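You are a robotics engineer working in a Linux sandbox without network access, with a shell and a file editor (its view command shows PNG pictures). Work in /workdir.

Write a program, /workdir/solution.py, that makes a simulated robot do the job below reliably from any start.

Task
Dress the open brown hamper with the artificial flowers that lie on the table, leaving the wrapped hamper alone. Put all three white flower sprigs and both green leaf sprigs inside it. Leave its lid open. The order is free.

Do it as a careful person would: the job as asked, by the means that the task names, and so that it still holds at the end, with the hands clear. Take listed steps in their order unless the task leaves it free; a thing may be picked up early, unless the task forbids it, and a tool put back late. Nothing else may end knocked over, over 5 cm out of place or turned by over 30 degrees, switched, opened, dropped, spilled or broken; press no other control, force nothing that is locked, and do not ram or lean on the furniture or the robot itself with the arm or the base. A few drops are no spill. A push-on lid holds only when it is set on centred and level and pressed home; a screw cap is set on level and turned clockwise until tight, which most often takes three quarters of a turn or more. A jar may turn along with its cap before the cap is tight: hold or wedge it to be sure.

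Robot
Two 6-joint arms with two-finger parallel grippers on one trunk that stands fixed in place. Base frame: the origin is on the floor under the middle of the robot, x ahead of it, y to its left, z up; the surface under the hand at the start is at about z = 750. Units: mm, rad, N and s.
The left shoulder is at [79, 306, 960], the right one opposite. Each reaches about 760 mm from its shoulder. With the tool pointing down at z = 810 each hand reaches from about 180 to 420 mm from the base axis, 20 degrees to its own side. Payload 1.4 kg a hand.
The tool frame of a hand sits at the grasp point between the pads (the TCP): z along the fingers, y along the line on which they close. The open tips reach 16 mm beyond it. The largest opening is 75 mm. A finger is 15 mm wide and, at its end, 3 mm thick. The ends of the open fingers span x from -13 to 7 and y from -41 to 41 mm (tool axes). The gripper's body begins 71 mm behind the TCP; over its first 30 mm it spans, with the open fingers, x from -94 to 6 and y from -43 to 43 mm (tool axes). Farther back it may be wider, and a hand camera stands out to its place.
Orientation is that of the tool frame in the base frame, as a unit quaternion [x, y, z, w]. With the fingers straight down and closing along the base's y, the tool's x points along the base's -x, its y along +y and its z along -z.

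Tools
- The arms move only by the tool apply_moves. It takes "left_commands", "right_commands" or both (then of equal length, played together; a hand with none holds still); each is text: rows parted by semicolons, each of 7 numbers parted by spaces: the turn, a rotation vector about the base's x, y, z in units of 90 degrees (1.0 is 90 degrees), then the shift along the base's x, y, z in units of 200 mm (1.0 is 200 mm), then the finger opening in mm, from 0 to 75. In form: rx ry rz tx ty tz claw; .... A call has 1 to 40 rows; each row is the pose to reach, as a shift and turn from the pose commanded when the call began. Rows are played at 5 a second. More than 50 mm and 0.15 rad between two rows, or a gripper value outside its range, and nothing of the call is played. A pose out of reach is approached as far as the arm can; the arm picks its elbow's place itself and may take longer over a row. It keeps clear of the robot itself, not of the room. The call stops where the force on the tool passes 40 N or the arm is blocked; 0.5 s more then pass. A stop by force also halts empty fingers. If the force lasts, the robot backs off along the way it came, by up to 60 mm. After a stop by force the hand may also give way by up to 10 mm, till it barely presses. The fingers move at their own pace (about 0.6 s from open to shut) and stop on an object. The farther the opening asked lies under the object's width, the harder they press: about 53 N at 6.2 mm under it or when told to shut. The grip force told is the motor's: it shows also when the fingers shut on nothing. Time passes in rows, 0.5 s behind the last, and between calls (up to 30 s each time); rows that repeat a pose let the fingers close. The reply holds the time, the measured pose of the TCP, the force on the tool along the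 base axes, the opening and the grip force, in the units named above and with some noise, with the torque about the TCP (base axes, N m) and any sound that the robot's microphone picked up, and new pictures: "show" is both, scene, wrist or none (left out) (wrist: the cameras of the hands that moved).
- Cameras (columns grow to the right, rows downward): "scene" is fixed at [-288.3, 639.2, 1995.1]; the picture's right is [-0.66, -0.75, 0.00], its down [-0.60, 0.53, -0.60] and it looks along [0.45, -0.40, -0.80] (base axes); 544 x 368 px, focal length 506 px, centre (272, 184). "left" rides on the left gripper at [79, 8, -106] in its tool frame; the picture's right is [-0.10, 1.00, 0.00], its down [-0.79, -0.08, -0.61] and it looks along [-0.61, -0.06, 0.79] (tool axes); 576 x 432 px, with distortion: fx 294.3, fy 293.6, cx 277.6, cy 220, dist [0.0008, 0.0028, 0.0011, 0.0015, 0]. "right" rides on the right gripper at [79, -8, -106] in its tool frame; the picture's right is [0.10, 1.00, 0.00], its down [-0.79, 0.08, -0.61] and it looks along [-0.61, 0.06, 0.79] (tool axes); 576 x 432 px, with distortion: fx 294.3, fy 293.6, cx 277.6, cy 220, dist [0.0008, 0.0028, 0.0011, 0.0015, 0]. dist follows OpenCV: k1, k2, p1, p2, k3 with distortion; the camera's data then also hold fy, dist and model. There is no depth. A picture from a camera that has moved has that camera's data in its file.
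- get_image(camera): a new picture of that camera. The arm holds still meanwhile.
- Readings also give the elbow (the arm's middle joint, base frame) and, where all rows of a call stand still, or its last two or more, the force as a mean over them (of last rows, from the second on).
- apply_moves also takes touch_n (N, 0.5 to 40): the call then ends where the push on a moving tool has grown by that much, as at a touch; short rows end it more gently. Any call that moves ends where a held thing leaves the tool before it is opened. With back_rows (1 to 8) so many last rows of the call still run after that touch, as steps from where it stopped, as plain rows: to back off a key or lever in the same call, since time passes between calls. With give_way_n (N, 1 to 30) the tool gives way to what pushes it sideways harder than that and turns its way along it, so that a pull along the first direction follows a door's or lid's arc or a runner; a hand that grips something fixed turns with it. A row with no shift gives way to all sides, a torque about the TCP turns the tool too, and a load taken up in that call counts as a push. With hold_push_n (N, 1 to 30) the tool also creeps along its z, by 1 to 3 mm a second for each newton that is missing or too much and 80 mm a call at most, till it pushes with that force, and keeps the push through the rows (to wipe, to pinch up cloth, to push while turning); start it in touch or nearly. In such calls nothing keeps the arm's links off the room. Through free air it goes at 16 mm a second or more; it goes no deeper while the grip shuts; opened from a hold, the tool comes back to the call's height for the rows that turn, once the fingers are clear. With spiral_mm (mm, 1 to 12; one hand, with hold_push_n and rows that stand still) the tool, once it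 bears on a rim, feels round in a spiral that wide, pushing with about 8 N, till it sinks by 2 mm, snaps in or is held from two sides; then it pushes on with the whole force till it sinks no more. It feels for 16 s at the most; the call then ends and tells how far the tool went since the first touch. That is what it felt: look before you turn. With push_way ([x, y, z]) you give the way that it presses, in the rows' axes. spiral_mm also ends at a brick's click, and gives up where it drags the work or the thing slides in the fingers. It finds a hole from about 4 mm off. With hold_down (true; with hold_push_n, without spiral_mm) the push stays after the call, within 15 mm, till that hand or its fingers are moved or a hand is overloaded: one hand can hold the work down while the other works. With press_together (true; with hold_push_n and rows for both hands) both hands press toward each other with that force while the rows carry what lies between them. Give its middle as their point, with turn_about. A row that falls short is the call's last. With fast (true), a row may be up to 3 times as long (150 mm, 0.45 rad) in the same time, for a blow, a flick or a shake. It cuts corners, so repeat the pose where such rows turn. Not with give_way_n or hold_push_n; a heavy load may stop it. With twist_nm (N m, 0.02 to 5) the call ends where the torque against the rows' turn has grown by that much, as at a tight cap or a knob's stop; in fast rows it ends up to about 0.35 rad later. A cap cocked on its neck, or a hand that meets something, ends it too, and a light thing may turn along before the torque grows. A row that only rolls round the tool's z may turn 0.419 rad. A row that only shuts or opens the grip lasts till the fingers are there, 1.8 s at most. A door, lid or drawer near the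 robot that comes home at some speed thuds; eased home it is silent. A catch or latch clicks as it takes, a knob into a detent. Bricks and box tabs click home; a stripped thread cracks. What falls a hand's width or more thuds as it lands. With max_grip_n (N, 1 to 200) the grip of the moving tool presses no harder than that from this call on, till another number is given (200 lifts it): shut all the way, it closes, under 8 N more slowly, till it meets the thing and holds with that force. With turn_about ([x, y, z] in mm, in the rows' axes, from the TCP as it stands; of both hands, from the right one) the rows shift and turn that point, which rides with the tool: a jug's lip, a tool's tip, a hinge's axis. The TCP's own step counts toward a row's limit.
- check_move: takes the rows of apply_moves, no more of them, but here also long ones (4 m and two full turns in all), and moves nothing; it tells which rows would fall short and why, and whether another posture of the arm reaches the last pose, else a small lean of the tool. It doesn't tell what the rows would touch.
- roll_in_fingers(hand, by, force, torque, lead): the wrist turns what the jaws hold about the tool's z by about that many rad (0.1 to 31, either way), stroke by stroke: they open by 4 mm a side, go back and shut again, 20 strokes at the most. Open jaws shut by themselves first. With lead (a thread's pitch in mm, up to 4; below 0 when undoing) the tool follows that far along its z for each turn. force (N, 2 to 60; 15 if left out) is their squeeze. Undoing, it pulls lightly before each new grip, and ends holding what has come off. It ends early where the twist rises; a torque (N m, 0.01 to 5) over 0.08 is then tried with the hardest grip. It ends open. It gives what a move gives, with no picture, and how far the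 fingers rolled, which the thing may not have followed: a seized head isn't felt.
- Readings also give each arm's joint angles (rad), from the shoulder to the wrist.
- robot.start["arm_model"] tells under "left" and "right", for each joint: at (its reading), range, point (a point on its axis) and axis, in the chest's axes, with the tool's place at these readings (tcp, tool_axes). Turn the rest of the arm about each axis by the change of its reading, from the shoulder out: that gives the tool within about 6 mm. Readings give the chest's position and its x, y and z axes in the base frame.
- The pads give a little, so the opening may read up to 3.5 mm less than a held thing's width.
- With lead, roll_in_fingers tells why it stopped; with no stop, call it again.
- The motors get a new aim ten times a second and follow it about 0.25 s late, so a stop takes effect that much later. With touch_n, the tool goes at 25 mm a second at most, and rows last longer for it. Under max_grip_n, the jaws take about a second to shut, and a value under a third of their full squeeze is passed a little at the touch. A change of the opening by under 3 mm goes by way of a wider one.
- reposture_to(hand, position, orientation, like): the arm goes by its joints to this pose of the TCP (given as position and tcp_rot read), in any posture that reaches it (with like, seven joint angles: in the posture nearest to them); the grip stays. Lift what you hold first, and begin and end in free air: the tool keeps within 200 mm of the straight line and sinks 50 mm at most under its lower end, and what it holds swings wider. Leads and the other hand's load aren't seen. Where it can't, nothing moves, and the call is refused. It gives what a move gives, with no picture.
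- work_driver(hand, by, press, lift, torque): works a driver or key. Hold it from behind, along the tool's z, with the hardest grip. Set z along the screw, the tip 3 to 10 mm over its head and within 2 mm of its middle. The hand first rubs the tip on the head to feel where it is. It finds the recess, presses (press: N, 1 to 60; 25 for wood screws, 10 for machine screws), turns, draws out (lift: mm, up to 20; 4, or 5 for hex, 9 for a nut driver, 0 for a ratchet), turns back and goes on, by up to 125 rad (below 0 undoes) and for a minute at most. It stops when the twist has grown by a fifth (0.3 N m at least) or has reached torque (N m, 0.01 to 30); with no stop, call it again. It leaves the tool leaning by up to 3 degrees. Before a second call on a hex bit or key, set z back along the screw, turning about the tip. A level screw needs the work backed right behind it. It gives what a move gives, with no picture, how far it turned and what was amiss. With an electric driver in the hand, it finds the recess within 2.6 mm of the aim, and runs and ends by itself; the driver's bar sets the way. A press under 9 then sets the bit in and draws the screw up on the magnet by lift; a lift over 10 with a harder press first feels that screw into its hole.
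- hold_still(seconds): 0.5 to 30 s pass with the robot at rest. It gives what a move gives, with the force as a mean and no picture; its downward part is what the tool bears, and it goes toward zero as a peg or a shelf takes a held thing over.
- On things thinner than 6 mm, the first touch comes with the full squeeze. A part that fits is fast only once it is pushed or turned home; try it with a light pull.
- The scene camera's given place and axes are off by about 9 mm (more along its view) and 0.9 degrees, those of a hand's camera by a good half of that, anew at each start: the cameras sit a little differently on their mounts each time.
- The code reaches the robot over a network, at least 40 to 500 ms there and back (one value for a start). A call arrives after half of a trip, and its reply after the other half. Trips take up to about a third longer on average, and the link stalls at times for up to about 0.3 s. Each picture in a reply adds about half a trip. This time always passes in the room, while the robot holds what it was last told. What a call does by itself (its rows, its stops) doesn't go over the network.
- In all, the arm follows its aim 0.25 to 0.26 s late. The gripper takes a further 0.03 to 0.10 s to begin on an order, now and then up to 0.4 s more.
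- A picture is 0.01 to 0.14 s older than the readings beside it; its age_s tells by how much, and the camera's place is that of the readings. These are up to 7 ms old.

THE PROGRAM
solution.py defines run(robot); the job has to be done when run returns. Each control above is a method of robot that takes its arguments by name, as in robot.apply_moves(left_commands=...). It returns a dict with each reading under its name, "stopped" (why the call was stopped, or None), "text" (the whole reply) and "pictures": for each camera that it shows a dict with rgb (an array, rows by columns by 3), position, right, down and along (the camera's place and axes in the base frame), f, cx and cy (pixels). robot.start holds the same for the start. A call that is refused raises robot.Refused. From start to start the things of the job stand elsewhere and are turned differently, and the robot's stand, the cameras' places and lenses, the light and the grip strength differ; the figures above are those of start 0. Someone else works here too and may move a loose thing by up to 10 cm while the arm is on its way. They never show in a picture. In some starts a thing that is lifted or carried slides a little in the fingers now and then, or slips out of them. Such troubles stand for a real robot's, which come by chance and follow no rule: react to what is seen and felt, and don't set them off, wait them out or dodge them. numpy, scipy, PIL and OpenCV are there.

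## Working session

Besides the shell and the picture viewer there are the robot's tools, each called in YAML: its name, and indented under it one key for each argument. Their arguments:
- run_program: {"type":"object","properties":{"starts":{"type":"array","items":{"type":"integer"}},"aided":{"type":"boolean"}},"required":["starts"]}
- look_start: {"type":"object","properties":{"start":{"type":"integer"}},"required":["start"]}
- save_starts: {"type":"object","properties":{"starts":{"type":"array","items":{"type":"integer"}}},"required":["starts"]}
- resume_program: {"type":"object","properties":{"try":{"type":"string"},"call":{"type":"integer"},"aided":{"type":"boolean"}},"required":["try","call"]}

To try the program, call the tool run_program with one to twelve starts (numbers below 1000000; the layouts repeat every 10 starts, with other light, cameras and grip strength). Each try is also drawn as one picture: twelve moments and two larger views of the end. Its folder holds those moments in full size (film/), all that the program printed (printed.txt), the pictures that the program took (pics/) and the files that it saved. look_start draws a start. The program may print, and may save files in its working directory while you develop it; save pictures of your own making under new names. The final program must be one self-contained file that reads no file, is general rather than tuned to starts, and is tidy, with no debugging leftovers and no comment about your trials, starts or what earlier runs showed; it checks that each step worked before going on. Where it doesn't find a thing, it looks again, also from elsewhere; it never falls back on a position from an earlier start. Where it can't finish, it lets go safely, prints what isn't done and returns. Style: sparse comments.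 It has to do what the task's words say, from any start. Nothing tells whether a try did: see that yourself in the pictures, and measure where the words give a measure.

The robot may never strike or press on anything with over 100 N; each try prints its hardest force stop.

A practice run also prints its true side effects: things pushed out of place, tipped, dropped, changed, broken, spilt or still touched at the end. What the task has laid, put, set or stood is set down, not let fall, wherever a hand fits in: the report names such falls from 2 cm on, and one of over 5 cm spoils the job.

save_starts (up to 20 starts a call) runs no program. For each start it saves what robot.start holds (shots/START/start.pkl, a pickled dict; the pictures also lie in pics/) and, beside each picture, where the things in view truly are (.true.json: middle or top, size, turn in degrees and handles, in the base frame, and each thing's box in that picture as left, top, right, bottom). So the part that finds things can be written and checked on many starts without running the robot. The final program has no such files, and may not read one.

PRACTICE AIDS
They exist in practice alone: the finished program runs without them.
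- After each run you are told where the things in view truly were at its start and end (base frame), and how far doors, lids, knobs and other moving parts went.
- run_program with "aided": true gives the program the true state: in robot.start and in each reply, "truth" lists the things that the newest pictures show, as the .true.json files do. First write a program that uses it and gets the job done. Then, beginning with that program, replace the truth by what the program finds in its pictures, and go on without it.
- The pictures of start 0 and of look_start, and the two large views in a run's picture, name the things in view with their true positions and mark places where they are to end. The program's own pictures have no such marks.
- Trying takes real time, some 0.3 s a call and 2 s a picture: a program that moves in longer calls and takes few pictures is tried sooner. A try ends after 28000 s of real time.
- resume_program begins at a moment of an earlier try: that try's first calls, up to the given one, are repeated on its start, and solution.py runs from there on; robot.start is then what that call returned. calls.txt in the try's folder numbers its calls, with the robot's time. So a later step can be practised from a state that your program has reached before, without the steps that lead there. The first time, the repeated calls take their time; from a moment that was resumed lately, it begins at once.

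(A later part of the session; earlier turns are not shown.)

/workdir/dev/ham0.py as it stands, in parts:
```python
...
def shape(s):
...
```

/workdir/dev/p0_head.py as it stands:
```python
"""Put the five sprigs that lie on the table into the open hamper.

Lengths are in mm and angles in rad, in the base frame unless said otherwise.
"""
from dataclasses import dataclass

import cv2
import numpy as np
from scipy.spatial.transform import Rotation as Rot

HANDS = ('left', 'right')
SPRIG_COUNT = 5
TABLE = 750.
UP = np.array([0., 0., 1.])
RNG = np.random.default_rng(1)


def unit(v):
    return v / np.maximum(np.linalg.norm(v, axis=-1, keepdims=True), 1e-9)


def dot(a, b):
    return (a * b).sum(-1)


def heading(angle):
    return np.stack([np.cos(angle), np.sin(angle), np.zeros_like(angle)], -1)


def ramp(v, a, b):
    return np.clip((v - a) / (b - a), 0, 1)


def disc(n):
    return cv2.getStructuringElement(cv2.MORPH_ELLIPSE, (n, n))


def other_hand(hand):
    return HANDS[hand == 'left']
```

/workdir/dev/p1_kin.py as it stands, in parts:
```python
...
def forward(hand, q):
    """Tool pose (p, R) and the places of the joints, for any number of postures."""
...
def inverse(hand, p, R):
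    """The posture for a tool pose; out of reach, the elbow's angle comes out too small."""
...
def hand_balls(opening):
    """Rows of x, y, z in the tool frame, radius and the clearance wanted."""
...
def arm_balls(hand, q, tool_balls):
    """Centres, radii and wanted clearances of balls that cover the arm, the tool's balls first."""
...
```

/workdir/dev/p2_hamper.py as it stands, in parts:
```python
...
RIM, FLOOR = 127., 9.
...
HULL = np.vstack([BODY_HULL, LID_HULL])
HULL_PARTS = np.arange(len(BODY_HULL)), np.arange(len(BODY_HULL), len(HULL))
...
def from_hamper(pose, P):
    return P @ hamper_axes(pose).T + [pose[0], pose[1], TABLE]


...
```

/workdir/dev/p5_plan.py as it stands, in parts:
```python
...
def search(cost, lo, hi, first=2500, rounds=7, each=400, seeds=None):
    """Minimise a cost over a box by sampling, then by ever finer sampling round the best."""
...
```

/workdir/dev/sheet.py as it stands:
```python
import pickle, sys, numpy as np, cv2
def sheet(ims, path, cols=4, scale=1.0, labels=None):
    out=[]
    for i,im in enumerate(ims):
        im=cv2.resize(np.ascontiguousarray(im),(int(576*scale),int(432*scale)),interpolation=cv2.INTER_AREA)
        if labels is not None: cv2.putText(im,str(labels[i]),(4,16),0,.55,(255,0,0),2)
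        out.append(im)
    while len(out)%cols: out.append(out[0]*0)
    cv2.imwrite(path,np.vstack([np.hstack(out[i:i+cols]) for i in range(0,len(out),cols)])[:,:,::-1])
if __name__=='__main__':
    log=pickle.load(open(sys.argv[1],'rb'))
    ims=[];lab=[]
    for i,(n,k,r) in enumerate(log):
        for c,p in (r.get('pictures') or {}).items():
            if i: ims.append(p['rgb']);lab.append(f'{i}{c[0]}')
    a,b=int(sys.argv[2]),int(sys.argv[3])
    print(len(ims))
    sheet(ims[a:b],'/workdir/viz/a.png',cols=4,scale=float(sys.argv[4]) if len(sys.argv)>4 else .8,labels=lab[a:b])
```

```bash
cd /workdir/dev && cat > p3_view.py <<'EOF'
# ---------------------------------------------------------------- pictures

def read_pose(reply, hand):
    return np.array(reply[hand + '_position'], float), Rot.from_quat(reply[hand + '_tcp_rot']).as_matrix()


def white_balanced(rgb):
    image = rgb.astype(np.float32) + 4
    sample = image[::4, ::4].reshape(-1, 3)
    lo, hi = sample.min(1), sample.max(1)
    grey = sample[(lo > .72 * hi) & (lo > 70) & (hi < 255)]
    return image / np.median(grey / grey.mean(1, keepdims=True), 0) if len(grey) > 50 else image


class View:
    """One picture with the readings beside it. A camera is a pair of place and axes."""

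    def __init__(self, reply, name):
        picture = reply['pictures'][name]
        self.name = name
        self.image = white_balanced(picture['rgb'])
        self.size = np.array(self.image.shape[1::-1])
        self.focal = np.array([picture['f'], picture.get('fy', picture['f'])])
        self.centre = np.array([picture['cx'], picture['cy']])
        self.distortion = picture.get('dist', np.zeros(5))
        self.given = np.array(picture['position']), np.stack([picture[k] for k in ('right', 'down', 'along')], 1)
        self.postures = {hand: inverse(hand, *read_pose(reply, hand)) for hand in HANDS}
        if name in HANDS:
            p, R = read_pose(reply, name)
            self.mount = (self.given[0] - p) @ R, R.T @ self.given[1]
        r, g, b = cv2.split(np.log(cv2.GaussianBlur(self.image, (0, 0), 1.2)))
        redness = (r - g) / np.maximum(r - b, .1)
        self.wicker = ramp(r - b, .25, .5) * ramp(redness, .2, .35) * ramp(redness, .9, .75)
        self.hidden = self.robot_mask(reply)

    def camera(self, error):
        """Where the camera truly is, given the scene camera's error or the arm's joint offsets."""
        if self.name == 'scene':
            return nudged(self.given, error)
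        return self.hand_camera(self.postures[self.name] + error)

    def hand_camera(self, q):
        f = forward(self.name, q)
        return f['p'] + f['R'] @ self.mount[0], f['R'] @ self.mount[1]

    def project(self, camera, P):
        local = (P - camera[0][..., None, :]) @ camera[1]
        depth = local[..., 2]
        x, y = (local[..., k] / np.maximum(depth, 1) for k in (0, 1))
        k1, k2, p1, p2, k3 = self.distortion
        r2 = np.minimum(x * x + y * y, 3)
        radial, bent = 1 + r2 * (k1 + r2 * (k2 + r2 * k3)), r2 < 3
        u = x * radial + bent * (2 * p1 * x * y + p2 * (r2 + 2 * x * x))
        v = y * radial + bent * (2 * p2 * x * y + p1 * (r2 + 2 * y * y))
        return np.stack([u, v], -1) * self.focal + self.centre, depth

    def finger_mask(self, opening):
        w = opening / 2
        finger = np.array([[6, w, 16], [-9, w, 16], [6, w + 4, 16], [6, w, -71], [6, w + 23, -60],
                           [6, w + 23, -71], [-94, w, -62]])
        rail = np.array([[x, y, z] for x in (6, -94) for y in (-50, 50) for z in (-66, -85)])
        mask = np.zeros(self.size[::-1], np.uint8)
        for part in (finger, finger * [1, -1, 1], rail):
            cv2.fillConvexPoly(mask, cv2.convexHull(self.project(self.mount, part)[0].astype(np.int32)), 1)
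        return cv2.dilate(mask, disc(25))

    def robot_mask(self, reply):
        mask = np.zeros(self.size[::-1], np.uint8)
        for hand in HANDS:
            opening = reply[hand + '_grip_width']
            if hand == self.name:
                mask |= self.finger_mask(opening)
                continue
            centres, radii, _ = arm_balls(hand, self.postures[hand], hand_balls(opening))
            for uv, depth, radius in zip(*self.project(self.given, centres), radii):
                if depth > 100:
                    cv2.circle(mask, tuple(map(int, uv)), int(self.focal[0] * (radius + 14) / depth), 1, -1)
        return mask > 0

    def lookup(self, layer, uv, outside=0.):
        flat = uv.reshape(-1, uv.shape[-2], 2).astype(np.float32)
        found = cv2.remap(layer.astype(np.float32), flat, None, cv2.INTER_LINEAR, borderValue=(outside,) * 3)
        return found.reshape(uv.shape[:-1] + layer.shape[2:])


def nudged(camera, error):
    return camera[0] + error[3:], Rot.from_rotvec(error[:3]).as_matrix() @ camera[1]


def hamper_outlines(uv, depth):
    """Indices of the corners of the body's and the lid's outline in a picture."""
    parts = (part[depth[part] > 20] for part in HULL_PARTS)
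    return [part[cv2.convexHull(uv[part].astype(np.float32), returnPoints=False)[:, 0]]
            for part in parts if len(part) > 2]


def hamper_edges(view, camera, pose, reach):
    """Points of the model's outline, with the normal and the place of the wicker's edge next to each."""
    uv, depth = view.project(camera, from_hamper(pose, HULL))
    outlines = hamper_outlines(uv, depth)
    points, spots, normals = [], [], []
    for outline in outlines:
        for i, j in zip(outline, np.roll(outline, -1)):
            length = np.linalg.norm(uv[j] - uv[i])
            count = min(80, int(length / 9 + .6))
            for t in (np.arange(count) + .5) / max(count, 1):
                spot = uv[i] + t * (uv[j] - uv[i])
                if all(cv2.pointPolygonTest(uv[o].astype(np.float32), tuple(spot), True) < -3
                       for o in outlines if o is not outline):
                    points.append(HULL[i] + (HULL[j] - HULL[i]) * t * depth[i] / (t * depth[i] + (1 - t) * depth[j]))
                    spots.append(spot)
                    normals.append((uv[j] - uv[i])[::-1] * [1, -1] / length)
    if not points:
        return np.zeros((0, 3)), np.zeros((0, 2)), np.zeros(0), 0
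    points, spots, normals = np.array(points), np.array(spots), np.array(normals)
    steps = np.arange(-reach - 4, reach + 5)
    profile = view.lookup(view.wicker, spots[:, None] + steps[:, None] * normals[:, None])
    fall = -cv2.filter2D(profile, -1, np.array([[-1, -1, -1.2, -1.4, 0, 1.4, 1.2, 1, 1]]) / 4.6)[:, 4:-4]
    best = np.argmax(fall * (1 - .3 * (steps[4:-4] / reach) ** 2), 1)
    found = spots + steps[4 + best, None] * normals
    shown = view.lookup(view.hidden, spots, 1.) < .1
    good = shown & (fall[np.arange(len(best)), best] > .6) & (view.lookup(view.hidden, found + 5 * normals, 1.) < .1)
    return points[good], normals[good], dot(found, normals)[good], shown.sum()


class Calibration:
    """A running estimate of the hamper's pose, the scene camera's error and each arm's joint offsets."""

    PARTS = dict(hamper=slice(0, 3), scene=slice(3, 9), left=slice(9, 15), right=slice(15, 21))
    UNKNOWN_POSE = np.array([25., 25., .15])

    def __init__(self, views):
        joints = np.radians([.9, .9, .9, 2.3, 2.3, 2.3])
        self.state = np.zeros(21)
        information = np.diag(np.r_[self.UNKNOWN_POSE, [.01] * 3, [5.] * 3, joints, joints] ** -2)
        for hand in HANDS:
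            q = views[0].postures[hand]
            lever = (forward(hand, q + 1e-3 * np.eye(6))['p'] - forward(hand, q)['p']) / 1e-3
            information[self.PARTS[hand], self.PARTS[hand]] += lever @ lever.T / 9. ** 2
        self.covariance = np.linalg.inv(information)

    def __getitem__(self, part):
        return self.state[self.PARTS[part]]

    def camera(self, view):
        return view.camera(self[view.name])

    def overlap(self, views, poses):
        """How well the hamper's shape at each pose covers the wicker in the views."""
        c, s = np.cos(poses[:, 2:]), np.sin(poses[:, 2:])
        x, y, z = HULL.T
        P = np.stack(np.broadcast_arrays(poses[:, :1] + c * x - s * y, poses[:, 1:2] + s * x + c * y, TABLE + z), -1)
        score = np.zeros(len(poses))
        for view in views:
            camera = self.camera(view)
            worth = np.where(view.hidden & (view.wicker < .5), 0, view.wicker - .45).astype(np.float32)
            worth = cv2.resize(worth, None, fx=.25, fy=.25, interpolation=cv2.INTER_AREA)
            middle = np.r_[np.median(poses[:, :2], 0), TABLE + RIM]
            worth *= (max(np.linalg.norm(camera[0] - middle), 300) * 4 / view.focal[0] / 300) ** 2
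            for k, (uv, depth) in enumerate(zip(*view.project(camera, P))):
                mask = np.zeros(worth.shape, np.uint8)
                for outline in hamper_outlines(uv, depth):
                    cv2.fillConvexPoly(mask, np.round(uv[outline] * 2 - 3).astype(np.int32), 1, shift=3)
                score[k] += worth[mask > 0].sum()
        return score

    def locate(self, views, lo=(200, -400, -4.), hi=(750, 400, 4.), first=4000):
        pose, cost = search(lambda X: -self.overlap(views, X), lo, hi, first=first, rounds=8, each=first // 16)
        return pose, -cost

    def restart_at(self, pose):
        self.state[:3] = pose
        self.covariance[:3], self.covariance[:, :3] = 0, 0
        self.covariance[:3, :3] = np.diag(self.UNKNOWN_POSE ** 2)

    def refine(self, views):
        """Fit the state to the outline in the views; tells which share of the outline was matched."""
        drift = np.r_[2., 2., .01, np.zeros(6), np.radians([.12, .12, .12, .3, .3, .3] * 2)]
        own = np.concatenate([[.001] * 3 + [1.] * 3 if v.name == 'scene' else [.008] * 3 + [2.5] * 3 for v in views])
        prior = np.diag(np.r_[np.zeros(21), own ** -2])
        prior[:21, :21] = np.linalg.inv(self.covariance + np.diag(drift ** 2))
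        start = np.r_[self.state, 0 * own]
        x, steps = start.copy(), .01 / np.sqrt(np.diag(prior))

        def camera(x, k):
            return nudged(views[k].camera(x[self.PARTS[views[k].name]]), x[21 + 6 * k:27 + 6 * k])

        def misfit(x, k, points, normals, places):
            uv, depth = views[k].project(camera(x, k), from_hamper(x[:3], points))
            return (dot(uv, normals) - places) / (1.5 + 4 * views[k].focal[0] / depth)

        for reach in (40, 30, 20, 14, 10, 8):
            H, g, matched, shown = prior.copy(), prior @ (start - x), 0, 0
            for k, view in enumerate(views):
                *edges, count = hamper_edges(view, camera(x, k), x[:3], reach // 3 + 2 if view.name == 'scene' else reach)
                r = misfit(x, k, *edges)
                J = np.zeros((len(r), len(x)))
                for i in np.r_[0:3, self.PARTS[view.name], 21 + 6 * k:27 + 6 * k]:
                    J[:, i] = (misfit(x + steps[i] * np.eye(len(x))[i], k, *edges) - r) / steps[i]
                weight = 1 / (1 + (r / (reach / 12)) ** 2)
                H += J.T @ (J * weight[:, None])
                g -= J.T @ (r * weight)
                matched, shown = matched + (np.abs(r) < 1).sum(), shown + count
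            x += np.linalg.solve(H, g)
        share = matched / max(shown, 1)
        if share > .35:
            self.state, self.covariance = x[:21], np.linalg.inv(H)[:21, :21]
        return share


EOF
cat > p4_sprig.py <<'EOF'
# ---------------------------------------------------------------- sprigs

@dataclass
class Sprig:
    """A sprig on the table. Places along it are counted from the origin toward its head."""
    origin: np.ndarray
    angle: float
    tail: float
    neck: float
    head: float
    tail_seen: bool
    neck_seen: bool
    whole: bool
    grips: np.ndarray
    room: float

    def at(self, s):
        return self.origin + np.asarray(s)[..., None] * heading(self.angle)

    def points(self, count=7):
        return self.at(np.linspace(self.tail, self.head, count))

    def along(self, point):
        return dot(point - self.origin, heading(self.angle))

    def across(self, point):
        return dot(point - self.origin, heading(self.angle + np.pi / 2))

    def distance(self, point):
        return np.linalg.norm(point - self.at(np.clip(self.along(point), self.tail, self.head)), axis=-1)


class TopView:
    """A hand camera's picture laid flat on a level plane, at 1 mm a pixel."""

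    def __init__(self, view, camera, height):
        rise = camera[0][2] - height - 4
        far = min(2.4 * rise, 620.)
        grid = np.stack(np.meshgrid(*(np.linspace(0, n, 9) for n in view.size)), -1).reshape(-1, 2)
        rays = unit(np.c_[(grid - view.centre) / view.focal, np.ones(len(grid))] @ camera[1].T)
        hits = camera[0][:2] + rays[:, :2] * np.minimum(rise / np.maximum(-rays[:, 2], 1e-3), far)[:, None]
        lo, hi = np.floor(hits.min(0)), np.ceil(hits.max(0)) + 2
        self.corner = np.r_[lo, height]
        self.places = np.dstack(np.broadcast_arrays(*np.meshgrid(*map(np.arange, lo, hi)), height + 4))
        uv, _ = view.project(camera, self.places)
        self.shown = (view.lookup(np.ones(view.size[::-1]), uv) > .999)
        self.shown &= np.linalg.norm(self.places - camera[0], axis=-1) < far
        flat = view.lookup(cv2.GaussianBlur(view.image, (0, 0), .7), uv, 1.)
        colour = np.log(cv2.GaussianBlur(np.where(self.shown[..., None], flat, 1), (0, 0), .7))
        r, g, b = cv2.split(colour)
        self.green = (g - (r + b) / 2 > .06) & (g - r > .015) & (g - b > .03) & self.shown
        self.dark = cv2.morphologyEx(r, cv2.MORPH_CLOSE, disc(13)) - r
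        behind = cv2.morphologyEx(colour, cv2.MORPH_CLOSE, disc(13))
        white = np.percentile(b[self.shown], 95) if self.shown.any() else 0
        self.bright = (behind[..., 0] > white - .85) & (behind[..., 1] > white - .95) & self.shown
        self.stem = self.green & (self.dark > .18)

    def strip(self, layer, origin, angle, reach=260, width=32):
        """The layer along a line: rows run across it, columns along it, with the origin in the middle."""
        c, s = np.cos(angle), np.sin(angle)
        x, y = origin[:2] - self.corner[:2]
        M = np.array([[c, -s, x - reach * c + width * s], [s, c, y - reach * s - width * c]])
        return cv2.warpAffine(layer.astype(np.float32), M, (2 * reach + 1, 2 * width + 1),
                              flags=cv2.INTER_LINEAR | cv2.WARP_INVERSE_MAP)


def longest_run(values, gap):
    """Mask of the biggest group of values with no wider gap in it."""
    order = np.sort(values)
    group = max(np.split(order, np.flatnonzero(np.diff(order) > gap) + 1), key=len)
    return (values >= group[0]) & (values <= group[-1])


def stem_lines(top):
    """Straight, thin, green lines, each as its middle, its angle and half its length."""
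    thin = top.stem & (cv2.dilate(cv2.morphologyEx(top.green.astype(np.uint8), cv2.MORPH_OPEN, disc(11)), disc(5)) == 0)
    points = top.places[thin] * [1, 1, 0] + UP * top.corner[2]
    angles = np.radians(np.arange(0, 180, 1.))
    lines = []
    for _ in range(14):
        if len(points) < 70:
            break
        offsets = (points - points.mean(0)) @ heading(angles + np.pi / 2).T
        bins = ((offsets - offsets.min()) / 2).astype(int)
        votes = np.array([np.bincount(column, minlength=bins.max() + 2) for column in bins.T])
        k, offset = np.unravel_index(np.argmax(votes[:, :-1] + votes[:, 1:]), (len(votes), bins.max() + 1))
        angle, near = angles[k], (bins[:, k] == offset) | (bins[:, k] == offset + 1)
        for _ in range(3):
            near[near] = longest_run(points[near] @ heading(angle), 42)
            middle = points[near].mean(0)
            way = np.linalg.eigh((points[near] - middle).T @ (points[near] - middle))[1][:, -1]
            angle, used = np.arctan2(way[1], way[0]), near
            near = np.abs((points - middle) @ heading(angle + np.pi / 2)) < 3.5
        s = (points - middle) @ heading(angle)
        lo, hi = s[used].min(), s[used].max()
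        if len(np.unique(np.round(s[used]))) >= 38 and used.sum() > 70:
            lines.append((middle + heading(angle) * (lo + hi) / 2, angle, (hi - lo) / 2))
        beside = np.abs((points - middle) @ heading(angle + np.pi / 2)) < 5
        points = points[~(used | (beside & (s > lo - 2) & (s < hi + 2)))]
    return lines


def describe_sprig(top, origin, angle, foreign):
    """Trace a sprig along a line; foreign marks the other stems. None if the line is no sprig."""
    green, stem, bright, other, dark = (top.strip(layer, origin, angle)
                                        for layer in (top.green, top.stem, top.bright, foreign, top.dark))
    s = np.arange(green.shape[1]) - green.shape[1] // 2
    side = np.abs(np.arange(len(green)) - len(green) // 2)[:, None]
    clutter = ((green > .5) | ((dark > .4) & (bright > .5))) & (side > 4)
    room = np.where(clutter, side, 32).min(0)
    thickness = (dark * (side <= 3)).sum(0)
    open_table = (bright * (side == 8)).sum(0) > 1.5
    bare = ((stem * (side <= 2)).sum(0) > 1) & (room > 8) & open_table
    if bare.sum() < 30:
        return None
    bare &= thickness > .55 * np.median(thickness[bare])
    bare = cv2.morphologyEx(bare.astype(np.uint8)[None], cv2.MORPH_OPEN, np.ones((1, 7), np.uint8))[0] > 0
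    if bare.sum() < 30:
        return None
    bare[bare] = longest_run(s[bare], 50)
    ends = s[bare].min(), s[bare].max()

    leaves = ((green > .5) | ((dark > .3) & (bright > .5))) & (other < .5)
    mass, tips, clear = [], [], []
    for end, sign in zip(ends, (-1, 1)):
        beyond = (s - end) * sign
        columns = (leaves & (side < 14 + .5 * beyond) & (beyond > 3) & (beyond < 95)).sum(0)
        reached = np.sort(np.r_[0, beyond[columns >= 3]])
        length = np.split(reached, np.flatnonzero(np.diff(reached) > 42) + 1)[0][-1]
        mass.append(columns[beyond <= length].sum())
        tips.append(end + sign * (length + 3))
        clear.append([((bright * (side <= 6))[:, (beyond > at + 3) & (beyond <= at + 10)].sum() > 80)
                      for at in (0, length)])
    if mass[0] > mass[1]:
        return describe_flipped(origin, angle, s, bare, room, ends, tips, mass, clear, -1)
    return describe_flipped(origin, angle, s, bare, room, ends, tips, mass, clear, 1)


def describe_flipped(origin, angle, s, bare, room, ends, tips, mass, clear, sign):
    tail, neck = ends[::sign]
    k = int(sign > 0)
    has_head = mass[k] > 40
    head = tips[k] if has_head else neck
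    kernel = np.ones((1, 23), np.uint8)
    room = cv2.erode(np.where(bare, room, 0).astype(np.uint8)[None], kernel)[0]
    best = min(room.max(), 22)
    if best == 0:
        return None
    whole = has_head and clear[1 - k][0] and clear[k][1] and 125 < abs(head - tail) < 245
    return Sprig(origin, angle + np.pi * (sign < 0), sign * tail - 1, sign * neck, sign * head,
                 clear[1 - k][0], clear[k][0], whole, np.sort(sign * s[room >= best]).astype(float), best)


def find_sprigs(top):
    lines = stem_lines(top)
    masks = []
    for middle, angle, half in lines:
        ends = (middle + np.outer([-half, half], heading(angle)) - top.corner)[:, :2].round().astype(int)
        masks.append(cv2.line(np.zeros(top.green.shape, np.uint8), *map(tuple, ends.tolist()), 1, 7))
    sprigs = []
    for (middle, angle, _), own in zip(lines, masks):
        sprig = describe_sprig(top, middle, angle, sum(masks) - own > 0)
        if sprig and not any(known.distance(sprig.at(np.median(sprig.grips))) < 6 for known in sprigs):
            sprigs.append(sprig)
    return sprigs


EOF
cat > lib.py <<'EOF'
import pickle,json,time,sys
exec(''.join(open('/workdir/dev/'+f).read() for f in('p0_head.py','p1_kin.py','p2_hamper.py','p3_view.py','p4_sprig.py','p5_plan.py')))
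from sheet import sheet
np.set_printoptions(precision=1,suppress=True,linewidth=200)
HP={0:(304,102,-169),1:(398,138,-153),2:(400,134,-177),3:(453,121,93),4:(422,-1,-27),5:(467,49,-145),6:(453,45,-166),7:(445,81,-122),8:(391,136,-161),9:(423,13,-154)}
SH={0:(0,0),1:(50,0),2:(50,0),3:(50,50),4:(100,-50),5:(150,0),6:(150,0),7:(100,-50),8:(50,0),9:(100,-50)}
TS=(((378,400),48,182),((400,352),-90,159),((340,-252),-3,180),((356,-150),-90,167),((419,-289),4,212))
def load(s): return pickle.load(open(f'/workdir/shots/{s}/start.pkl','rb'))
def herr(p,s):
    h=HP[s%10];return np.array([p[0]-h[0],p[1]-h[1],(np.degrees(p[2])-h[2]+180)%360-180])
def serr(sp,s):
    m=sp.at((sp.tail+sp.head)/2)[:2];i=int(np.argmin([np.linalg.norm(m-np.add(t[0],SH[s%10])) for t in TS]));c,y,L=TS[i]
    return f"#{i} d{m-np.add(c,SH[s%10])} a{(np.degrees(sp.angle)-y+90+180)%360-180:.0f} L{sp.head-sp.tail:.0f}/{L} stem{sp.neck-sp.tail:.0f} g{sp.grips[0]-sp.tail:.0f}..{sp.grips[-1]-sp.tail:.0f} r{sp.room} {'WHOLE' if sp.whole else ''} {'T'*int(sp.tail_seen)}{'N'*int(sp.neck_seen)}"
def draw(v,cam,pose=None,sprigs=(),hid=False):
    im=v.image.clip(0,255).astype(np.uint8).copy()
    if hid: im[cv2.Canny(v.hidden.astype(np.uint8)*255,1,2)>0]=(255,0,0)
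    if pose is not None:
        uv,z=v.project(cam,from_hamper(pose,HULL))
        for o in hamper_outlines(uv,z): cv2.polylines(im,[uv[o].astype(np.int32)],True,(0,255,255),1)
    for s in sprigs:
        off=heading(s.angle+np.pi/2)*7
        for t,c in((s.tail,(255,0,0)),(s.neck,(255,160,0)),(s.head,(0,0,255) if s.whole else (255,0,255))):
            a,b=v.project(cam,np.array([s.at(t)-off,s.at(t)+off])+UP*4)[0].astype(int);cv2.line(im,tuple(a),tuple(b),c,2)
        for u in v.project(cam,s.at(s.grips)+UP*4+off)[0].astype(int): cv2.circle(im,tuple(u),1,(0,200,255),-1)
    return im
EOF
cat > t1.py <<'EOF'
from lib import *
ims=[]
for s in map(int,sys.argv[1:]):
    r=load(s);t=time.time();V=[View(r,n) for n in('scene','left','right')];cal=Calibration(V)
    pose,sc=cal.locate(V);cal.restart_at(pose);sh=cal.refine(V)
    print(s,'coarse',herr(pose,s),'%.2f'%sc,'fine',herr(cal['hamper'],s),'%.2f'%sh,np.degrees(cal['left']),np.degrees(cal['right']),'t%.1f'%(time.time()-t))
    for v in V:
        S=[]
        if v.name!='scene':
            S=find_sprigs(TopView(v,cal.camera(v),TABLE))
            for sp in S: print('     ',serr(sp,s))
        ims.append(draw(v,cal.camera(v),cal['hamper'],S,True))
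pickle.dump(ims,open(f'/tmp/ims{sys.argv[1]}.pkl','wb'))
EOF
export OMP_NUM_THREADS=1 OPENBLAS_NUM_THREADS=1; (python3 t1.py 0 1 2 3 4 5 6 7 8 9 > /tmp/a.txt 2>&1 & python3 t1.py 10 11 12 13 14 15 16 17 18 19 > /tmp/b.txt 2>&1; wait; cat /tmp/a.txt; grep -v '#' /tmp/b.txt)
```

```text
0 coarse [-6.7  4.6 -8.7] 0.40 fine [  1.7 -10.7  -0.9] 0.98 [-0.1  0.1  0.1  0.6  0.4  0.9] [0. 0. 0. 0. 0. 0.] t1.0
      #0 d[ 8.8 -7.6] a-0 L196/182 stem127 g12..116 r22  TN
      #1 d[ 0.5 -6.6] a0 L155/159 stem120 g12..109 r22 WHOLE TN
      #4 d[13.2  3.3] a1 L222/212 stem162 g12..151 r22 WHOLE TN
      #2 d[7.2 4.5] a4 L178/180 stem138 g12..127 r22 WHOLE TN
      #3 d[28.5  5.7] a2 L130/167 stem130 g12..119 r22  TN
1 coarse [-8.6 13.3 -0.4] 0.34 fine [-7.6 16.9  0.6] 0.98 [ 0.   0.  -0.  -0.2  0.1 -0.4] [0. 0. 0. 0. 0. 0.] t0.9
      #0 d[-6.9 14.7] a-0 L174/182 stem77 g33..66 r22  TN
      #1 d[-11.   14.5] a-178 L85/159 stem57 g12..43 r22  TN
      #4 d[6.2 2.2] a0 L223/212 stem163 g12..152 r22 WHOLE TN
      #2 d[0.3 5. ] a3 L183/180 stem140 g12..129 r22 WHOLE TN
      #3 d[-6.   7.7] a-0 L188/167 stem130 g12..119 r22  TN
2 coarse [-18.3  -8.4 -10.6] 1.10 fine [-5.4 -3.2 -0.1] 0.72 [-0.4 -0.3 -0.3 -0.7  0.3  0.8] [ 0.1  0.   0.   0.3  0.4 -0.8] t0.9
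      #0 d[ 14.8 -12.7] a1 L154/182 stem104 g12..93 r22  N
      #1 d[ 0. -9.] a-2 L135/159 stem102 g58..91 r22  N
      #4 d[ 5.4 -3.9] a-2 L219/212 stem162 g48..151 r22 WHOLE TN
      #2 d[2.7 3.6] a-1 L178/180 stem136 g12..125 r22 WHOLE TN
      #3 d[-8.4  2.8] a-4 L202/167 stem125 g12..114 r22  TN
3 coarse [10.6  8.2 -6.2] 0.69 fine [-3.9  8.3 -0.2] 0.93 [ 0.   0.4  0.2  0.3  1.4 -1.2] [-0.1  0.   0.  -0.1 -0.5  0.5] t0.9
      #0 d[11.8 12.5] a1 L166/182 stem117 g12..106 r22  N
      #1 d[8.5 8.7] a180 L94/159 stem62 g12..51 r22  TN
      #4 d[  1.9 -11.5] a1 L248/212 stem156 g12..145 r22  T
      #2 d[-1.9  6. ] a3 L183/180 stem134 g12..123 r22 WHOLE TN
      #3 d[18.   6.6] a-3 L124/167 stem124 g12..113 r22  TN
4 coarse [-2.   2.7  0.9] 0.93 fine [1.1 3.3 0.3] 0.93 [-0.3  0.6  0.3  0.2  1.6 -0.5] [ 0.3 -0.1  0.  -0.6 -0.4 -1.1] t0.9
      #0 d[5.7 8.4] a1 L191/182 stem131 g12..120 r22 WHOLE TN
      #1 d[1.5 5.9] a1 L159/159 stem124 g12..113 r22 WHOLE TN
      #2 d[-1.3  4.5] a4 L178/180 stem134 g12..123 r22 WHOLE TN
      #4 d[-2.8  2.6] a1 L212/212 stem132 g12..121 r22 WHOLE T
      #3 d[-35.5   3.4] a-2 L97/167 stem56 g16..45 r22  N
5 coarse [ 6.1 -2.1 -2.1] 0.52 fine [ 3.9  8.7 -0.3] 0.88 [0. 0. 0. 0. 0. 0.] [ 0.1 -0.4 -0.1 -0.1  2.  -1.6] t0.9
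      #4 d[ 9.4 -1.5] a3 L177/212 stem126 g12..115 r22  N
      #2 d[  6.7 -11.5] a4 L216/180 stem130 g12..119 r22  TN
      #3 d[-22.5   6.9] a-0 L108/167 stem67 g12..29 r22  N
6 coarse [-10.2  -1.7   5.7] 0.39 fine [-8.8  1.6  1.5] 0.79 [0. 0. 0. 0. 0. 0.] [ 0.2  0.   0.1  0.3 -0.2 -1.5] t0.8
      #4 d[5.7 2.7] a3 L198/212 stem148 g12..137 r22  N
      #2 d[  0.5 -39. ] a4 L161/180 stem82 g12..71 r22  N
      #3 d[-47.    4.1] a-1 L75/167 stem34 g22..23 r22  N
7 coarse [ 3.6  3.9 -3. ] 0.50 fine [ 0.9  7.6 -0.6] 0.96 [ 0.2 -0.  -0.1 -0.9  0.1 -0.1] [-0.2  0.4  0.1  1.3  0.7  0.3] t0.9
      #0 d[11.3  4.4] a0 L201/182 stem132 g12..121 r22  T
      #2 d[2.2 5. ] a3 L178/180 stem135 g18..124 r22 WHOLE TN
      #4 d[ 5.2 42.5] a2 L138/212 stem138 g12..127 r22  T
      #3 d[-39.5   3.3] a0 L84/167 stem42 g31..31 r22  N
8 coarse [ 1.5 10.9 -8.5] 0.34 fine [14.  -0.8  0.6] 0.86 [-0.3  0.1  0.2  0.4  1.   1.9] [0. 0. 0. 0. 0. 0.] t0.9
      #1 d[-30.4   1.1] a5 L79/159 stem43 g12..32 r22  N
      #4 d[ 0.  -1.6] a2 L219/212 stem159 g12..148 r22 WHOLE TN
      #2 d[-4.8 -1. ] a4 L181/180 stem137 g12..126 r22 WHOLE TN
      #3 d[-14.5  -0.3] a-0 L182/167 stem125 g12..114 r22  TN
9 coarse [23.9 12.  -5.4] 0.78 fine [ 5.  -1.7 -0.9] 0.93 [ 0.5  0.2 -0.1 -1.3 -1.3 -2. ] [ 0.2  0.5  0.3  0.9 -0.6 -0.5] t0.9
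      #0 d[9.1 7.3] a0 L191/182 stem132 g12..121 r22 WHOLE TN
      #1 d[4.  3.5] a-0 L157/159 stem121 g12..110 r22 WHOLE TN
      #4 d[-2.9 57. ] a179 L167/212 stem130 g12..119 r22  N
      #2 d[-3.7  1.2] a0 L175/180 stem131 g12..120 r22 WHOLE TN
10 coarse [17.1 -6.1 -2.7] 0.24 fine [17.9 -6.9 -0.8] 0.79 [ 0.2 -0.  -0.1 -0.8  0.1 -0.8] [0. 0. 0. 0. 0. 0.] t1.0
11 coarse [-6.5  3.6  0.8] 0.35 fine [-1.5  4.6 -0.2] 0.96 [ 0.   0.  -0.  -0.1  0.  -0.4] [0. 0. 0. 0. 0. 0.] t0.9
12 coarse [-27.4  -0.5   8.1] 1.01 fine [-1.1 -7.1  2. ] 0.82 [-0.  -0.4 -0.3 -0.8  0.  -0.1] [ 0.2 -0.1  0.   0.5  1.3 -1.3] t0.9
13 coarse [-12.   13.9 -15.3] 0.12 fine [-5.2 17.  -6.2] 0.86 [ 0.3 -0.  -0.1 -0.2 -0.7 -1.7] [ 0.   0.   0.   0.  -0.2  0.1] t0.9
14 coarse [-3.2  5.3  2.4] 0.90 fine [-4.8  0.3  0.2] 0.90 [ 0.1  0.   0.1  0.6  0.8 -0. ] [ 0.5 -0.1  0.  -0.8 -0.7 -1.2] t0.9
15 coarse [-8.4 -3.4 -2. ] 0.53 fine [-4.6  3.  -0.6] 0.88 [0. 0. 0. 0. 0. 0.] [-0.2 -0.4 -0.   0.3  1.4 -1.3] t0.9
16 coarse [-9.6  9.   4.4] 0.36 fine [-10.7   3.6   1.4] 0.76 [0. 0. 0. 0. 0. 0.] [ 0.2  0.5  0.2 -0.  -0.5 -0. ] t0.9
17 coarse [-3.1  2.4  1.2] 0.41 fine [-9.7  9.9 -0.4] 0.87 [0.1 0.1 0.1 0.2 0.9 0.6] [-0.   0.4  0.2  1.6  1.2 -0.8] t0.9
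18 coarse [ 5.2  7.1 -3.1] 0.35 fine [ 7.4  3.8 -0. ] 0.94 [-0.3  0.3  0.3  0.   2.2  1.8] [0. 0. 0. 0. 0. 0.] t0.9
19 coarse [-3.5  0.   1.4] 0.59 fine [-0.3  0.1 -0.1] 0.85 [ 0.4  0.3  0.  -0.7 -0.6 -1.9] [ 0.3  0.3  0.2  1.3  0.  -1.5] t0.9
```

```bash
cd /workdir; ls; ls dev; wc -l dev/p*.py; cat dev/p0_head.py dev/p1_kin.py dev/p2_hamper.py
```

```text
dev
kin0.py
mont.py
pics
runs
shots
solution.py
start0
tr.py
viz
cam.py
ex1.py
ex2.py
exbase.py
feas.py
feas2.py
fit0.py
fit1.py
ham0.py
kin.py
lib.py
p0_head.py
p1_kin.py
p2_hamper.py
p3_view.py
p4_sprig.py
p5_plan.py
rec.py
see0.py
sheet.py
spr0.py
t1.py
   41 dev/p0_head.py
   90 dev/p1_kin.py
   53 dev/p2_hamper.py
  210 dev/p3_view.py
  167 dev/p4_sprig.py
  153 dev/p5_plan.py
  714 total
"""Put the five sprigs that lie on the table into the open hamper.

Lengths are in mm and angles in rad, in the base frame unless said otherwise.
"""
from dataclasses import dataclass

import cv2
import numpy as np
from scipy.spatial.transform import Rotation as Rot

HANDS = ('left', 'right')
SPRIG_COUNT = 5
TABLE = 750.
UP = np.array([0., 0., 1.])
RNG = np.random.default_rng(1)


def unit(v):
    return v / np.maximum(np.linalg.norm(v, axis=-1, keepdims=True), 1e-9)


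def dot(a, b):
    return (a * b).sum(-1)


def heading(angle):
    return np.stack([np.cos(angle), np.sin(angle), np.zeros_like(angle)], -1)


def ramp(v, a, b):
    return np.clip((v - a) / (b - a), 0, 1)


def disc(n):
    return cv2.getStructuringElement(cv2.MORPH_ELLIPSE, (n, n))


def other_hand(hand):
    return HANDS[hand == 'left']


# ---------------------------------------------------------------- arm

ROOT = {'left': np.array([60., 300., 960.]), 'right': np.array([60., -300., 960.])}
SHOULDER_OUT, UPPER, LINK4 = 20., 264., 74.
FORE, FORE_BEND = np.hypot(245., 60.), np.arctan2(60., 245.)
WRIST = np.array([-44., 0., -166.3])
TIP = np.array([0., 0., 16.])
Q_LO = np.array([-1.6, -.9, .035, -1.535, -1.535, -2.059])
Q_HI = np.array([1.6, 2.059, 2.7, 1.535, 1.535, 2.059])


def forward(hand, q):
    """Tool pose (p, R) and the places of the joints, for any number of postures."""
    out, side = heading(q[..., 0]), heading(q[..., 0] + np.pi / 2)
    pitch = np.cumsum(q[..., 1:4], -1)

    def way(a):
        return np.sin(a)[..., None] * out + np.cos(a)[..., None] * UP

    shoulder = ROOT[hand] + SHOULDER_OUT * out
    elbow = shoulder + UPPER * way(pitch[..., 0])
    knuckle = elbow + FORE * way(pitch[..., 1] - FORE_BEND)
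    wrist = knuckle + LINK4 * way(pitch[..., 2])
    axis = way(pitch[..., 2] - np.pi / 2)
    z = np.cos(q[..., 4:5]) * way(pitch[..., 2]) + np.sin(q[..., 4:5]) * side
    x = -np.cos(q[..., 5:6]) * axis + np.sin(q[..., 5:6]) * np.cross(axis, z)
    R = np.stack([x, np.cross(z, x), z], -1)
    return dict(p=wrist - R @ WRIST, R=R, shoulder=shoulder, elbow=elbow, knuckle=knuckle,
                wrist=wrist, axis=axis, fore=way(pitch[..., 1]))


def inverse(hand, p, R):
    """The posture for a tool pose; out of reach, the elbow's angle comes out too small."""
    w = p + R @ WRIST - ROOT[hand]
    q1 = np.arctan2(w[..., 1], w[..., 0])
    out, side = heading(q1), heading(q1 + np.pi / 2)
    x, z = R[..., 0], R[..., 2]
    pitch = np.arctan2(dot(z, out), z[..., 2]) % (2 * np.pi)
    axis = -np.cos(pitch)[..., None] * out + np.sin(pitch)[..., None] * UP
    r = dot(w, out) - SHOULDER_OUT - LINK4 * np.sin(pitch)
    h = w[..., 2] - LINK4 * np.cos(pitch)
    c = (r * r + h * h - UPPER ** 2 - FORE ** 2) / (2 * UPPER * FORE)
    bend = np.where(c < 1, np.arccos(np.clip(c, -1, 1)), 1 - c)
    q2 = np.arctan2(r, h) - np.arctan2(FORE * np.sin(bend), UPPER + FORE * np.cos(bend))
    q3 = bend + FORE_BEND
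    q5 = np.arcsin(np.clip(dot(z, side), -1, 1))
    q6 = np.arctan2(dot(x, np.cross(axis, z)), -dot(x, axis))
    return np.stack([q1, q2, q3, pitch - q2 - q3, q5, q6], -1)


def joint_room(q):
    return np.minimum(np.minimum(q - Q_LO, Q_HI - q).min(-1), (q[..., 2] - FORE_BEND - .33) / 2)


def tool_axes(yaw, pitch, roll):
    """Fingers down, the camera facing along yaw; pitch lifts the tips that way, roll turns about it."""
    ahead, left = heading(yaw), heading(yaw + np.pi / 2)
    cp, sp, cr, sr = (f(a)[..., None] for a in (pitch, roll) for f in (np.cos, np.sin))
    y, down = cr * left + sr * UP, sr * left - cr * UP
    return np.stack([-cp * ahead + sp * down, y, sp * ahead + cp * down], -1)


def tip_posture(hand, tip, R):
    return inverse(hand, tip - R @ TIP, R)


def hand_balls(opening):
    """Rows of x, y, z in the tool frame, radius and the clearance wanted."""
    w = opening / 2
    half = [(-2, w, 8, 7, 14), (-14, w + 2, -14, 14, 16), (-7, w + 6, -38, 13, 18), (-40, w + 6, -40, 13, 18),
            (-7, w + 10, -62, 13, 20), (-82, w + 10, -64, 13, 20),
            (-7, 34, -79, 14, 22), (-44, 34, -79, 14, 22), (-82, 34, -79, 14, 22)]
    middle = [(-44, 0, -100, 31, 25), (-44, 0, -130, 31, 28), (-82, 0, -96, 16, 22),
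              (10, 0, -112, 9, 18), (35, 0, -112, 9, 18), (60, 0, -112, 9, 18), (85, 0, -114, 20, 18)]
    return np.array(half + [(x, -y, z, r, m) for x, y, z, r, m in half] + middle, float)


def arm_balls(hand, q, tool_balls):
    """Centres, radii and wanted clearances of balls that cover the arm, the tool's balls first."""
    f = forward(hand, q)
    tool = f['p'][..., None, :] + tool_balls[..., :3] @ np.swapaxes(f['R'], -1, -2)
    links = [(f['wrist'], 36), (f['wrist'] + 48 * f['axis'], 39), (f['knuckle'], 38),
             ((f['wrist'] + f['knuckle']) / 2 + 35 * f['axis'], 36), (f['elbow'], 52)]
    links += [(f['knuckle'] - d * f['fore'], 31) for d in (45, 85, 125, 165, 210)]
    links += [(f['elbow'] + t * (f['shoulder'] - f['elbow']), 38) for t in (.25, .5, .75)]
    sizes = tool_balls.reshape(-1, *tool_balls.shape[-2:])[0]
    return (np.concatenate([tool, np.stack([c for c, _ in links], -2)], -2),
            np.r_[sizes[:, 3], [r for _, r in links]], np.r_[sizes[:, 4], [32.] * len(links)])


# ---------------------------------------------------------------- hamper

# The hamper's own frame: origin on the table under its middle, the lid on the -x side.
RIM, FLOOR = 127., 9.
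FLOOR_HALF = np.array([78., 122.])
LID_MIDDLE = np.array([-134., 0., 223.])
LID_AXES = Rot.from_euler('y', -110, degrees=True).as_matrix()
LID_BOXES = np.array([[0, 0, 0, 97, 142, 8], [0, 0, 35, 14, 55, 32], [95, 0, -28, 10, 18, 30]], float)


def rounded(a, b, r, z):
    t = np.radians([0, 30, 60, 90])
    corner = np.stack([a - r + r * np.cos(t), b - r + r * np.sin(t), np.full(4, z)], 1)
    return np.vstack([corner * [sx, sy, 1] for sx in (1, -1) for sy in (1, -1)])


BODY_HULL = np.vstack([rounded(93, 136, 20, RIM), rounded(98, 141, 25, RIM - 7), rounded(86, 130, 19, 0)])
LID_HULL = LID_MIDDLE + np.vstack([rounded(93, 138, 33, -4), rounded(97, 142, 37, 0),
                                   rounded(93, 138, 33, 4)]) @ LID_AXES.T
HULL = np.vstack([BODY_HULL, LID_HULL])
HULL_PARTS = np.arange(len(BODY_HULL)), np.arange(len(BODY_HULL), len(HULL))


def hamper_axes(pose):
    c, s = np.cos(pose[2]), np.sin(pose[2])
    return np.array([[c, -s, 0], [s, c, 0], [0, 0, 1]])


def from_hamper(pose, P):
    return P @ hamper_axes(pose).T + [pose[0], pose[1], TABLE]


def to_hamper(pose, P):
    return (P - [pose[0], pose[1], TABLE]) @ hamper_axes(pose)


def box_distance(P, half):
    d = [np.abs(P[..., k]) - half[k] for k in range(len(half))]
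    return np.sqrt(sum(np.maximum(v, 0) ** 2 for v in d)) + np.minimum(np.maximum.reduce(d), 0)


def hamper_distance(pose, P):
    """Distance to the walls, the lid, its handle and its loop."""
    L = to_hamper(pose, P).astype(np.float32)
    height = np.clip(L[..., 2] / (RIM - 7), 0, 1)
    wall = box_distance(L, (64 + 9 * height, 108 + 8 * height)) - 18
    d = np.hypot(wall, np.maximum(L[..., 2] - RIM + 7, 0)) - 4 - 3 * height
    L = ((L - LID_MIDDLE) @ LID_AXES).astype(np.float32)
    for box in LID_BOXES.astype(np.float32):
        d = np.minimum(d, box_distance(L - box[:3], box[3:]))
    return d
```

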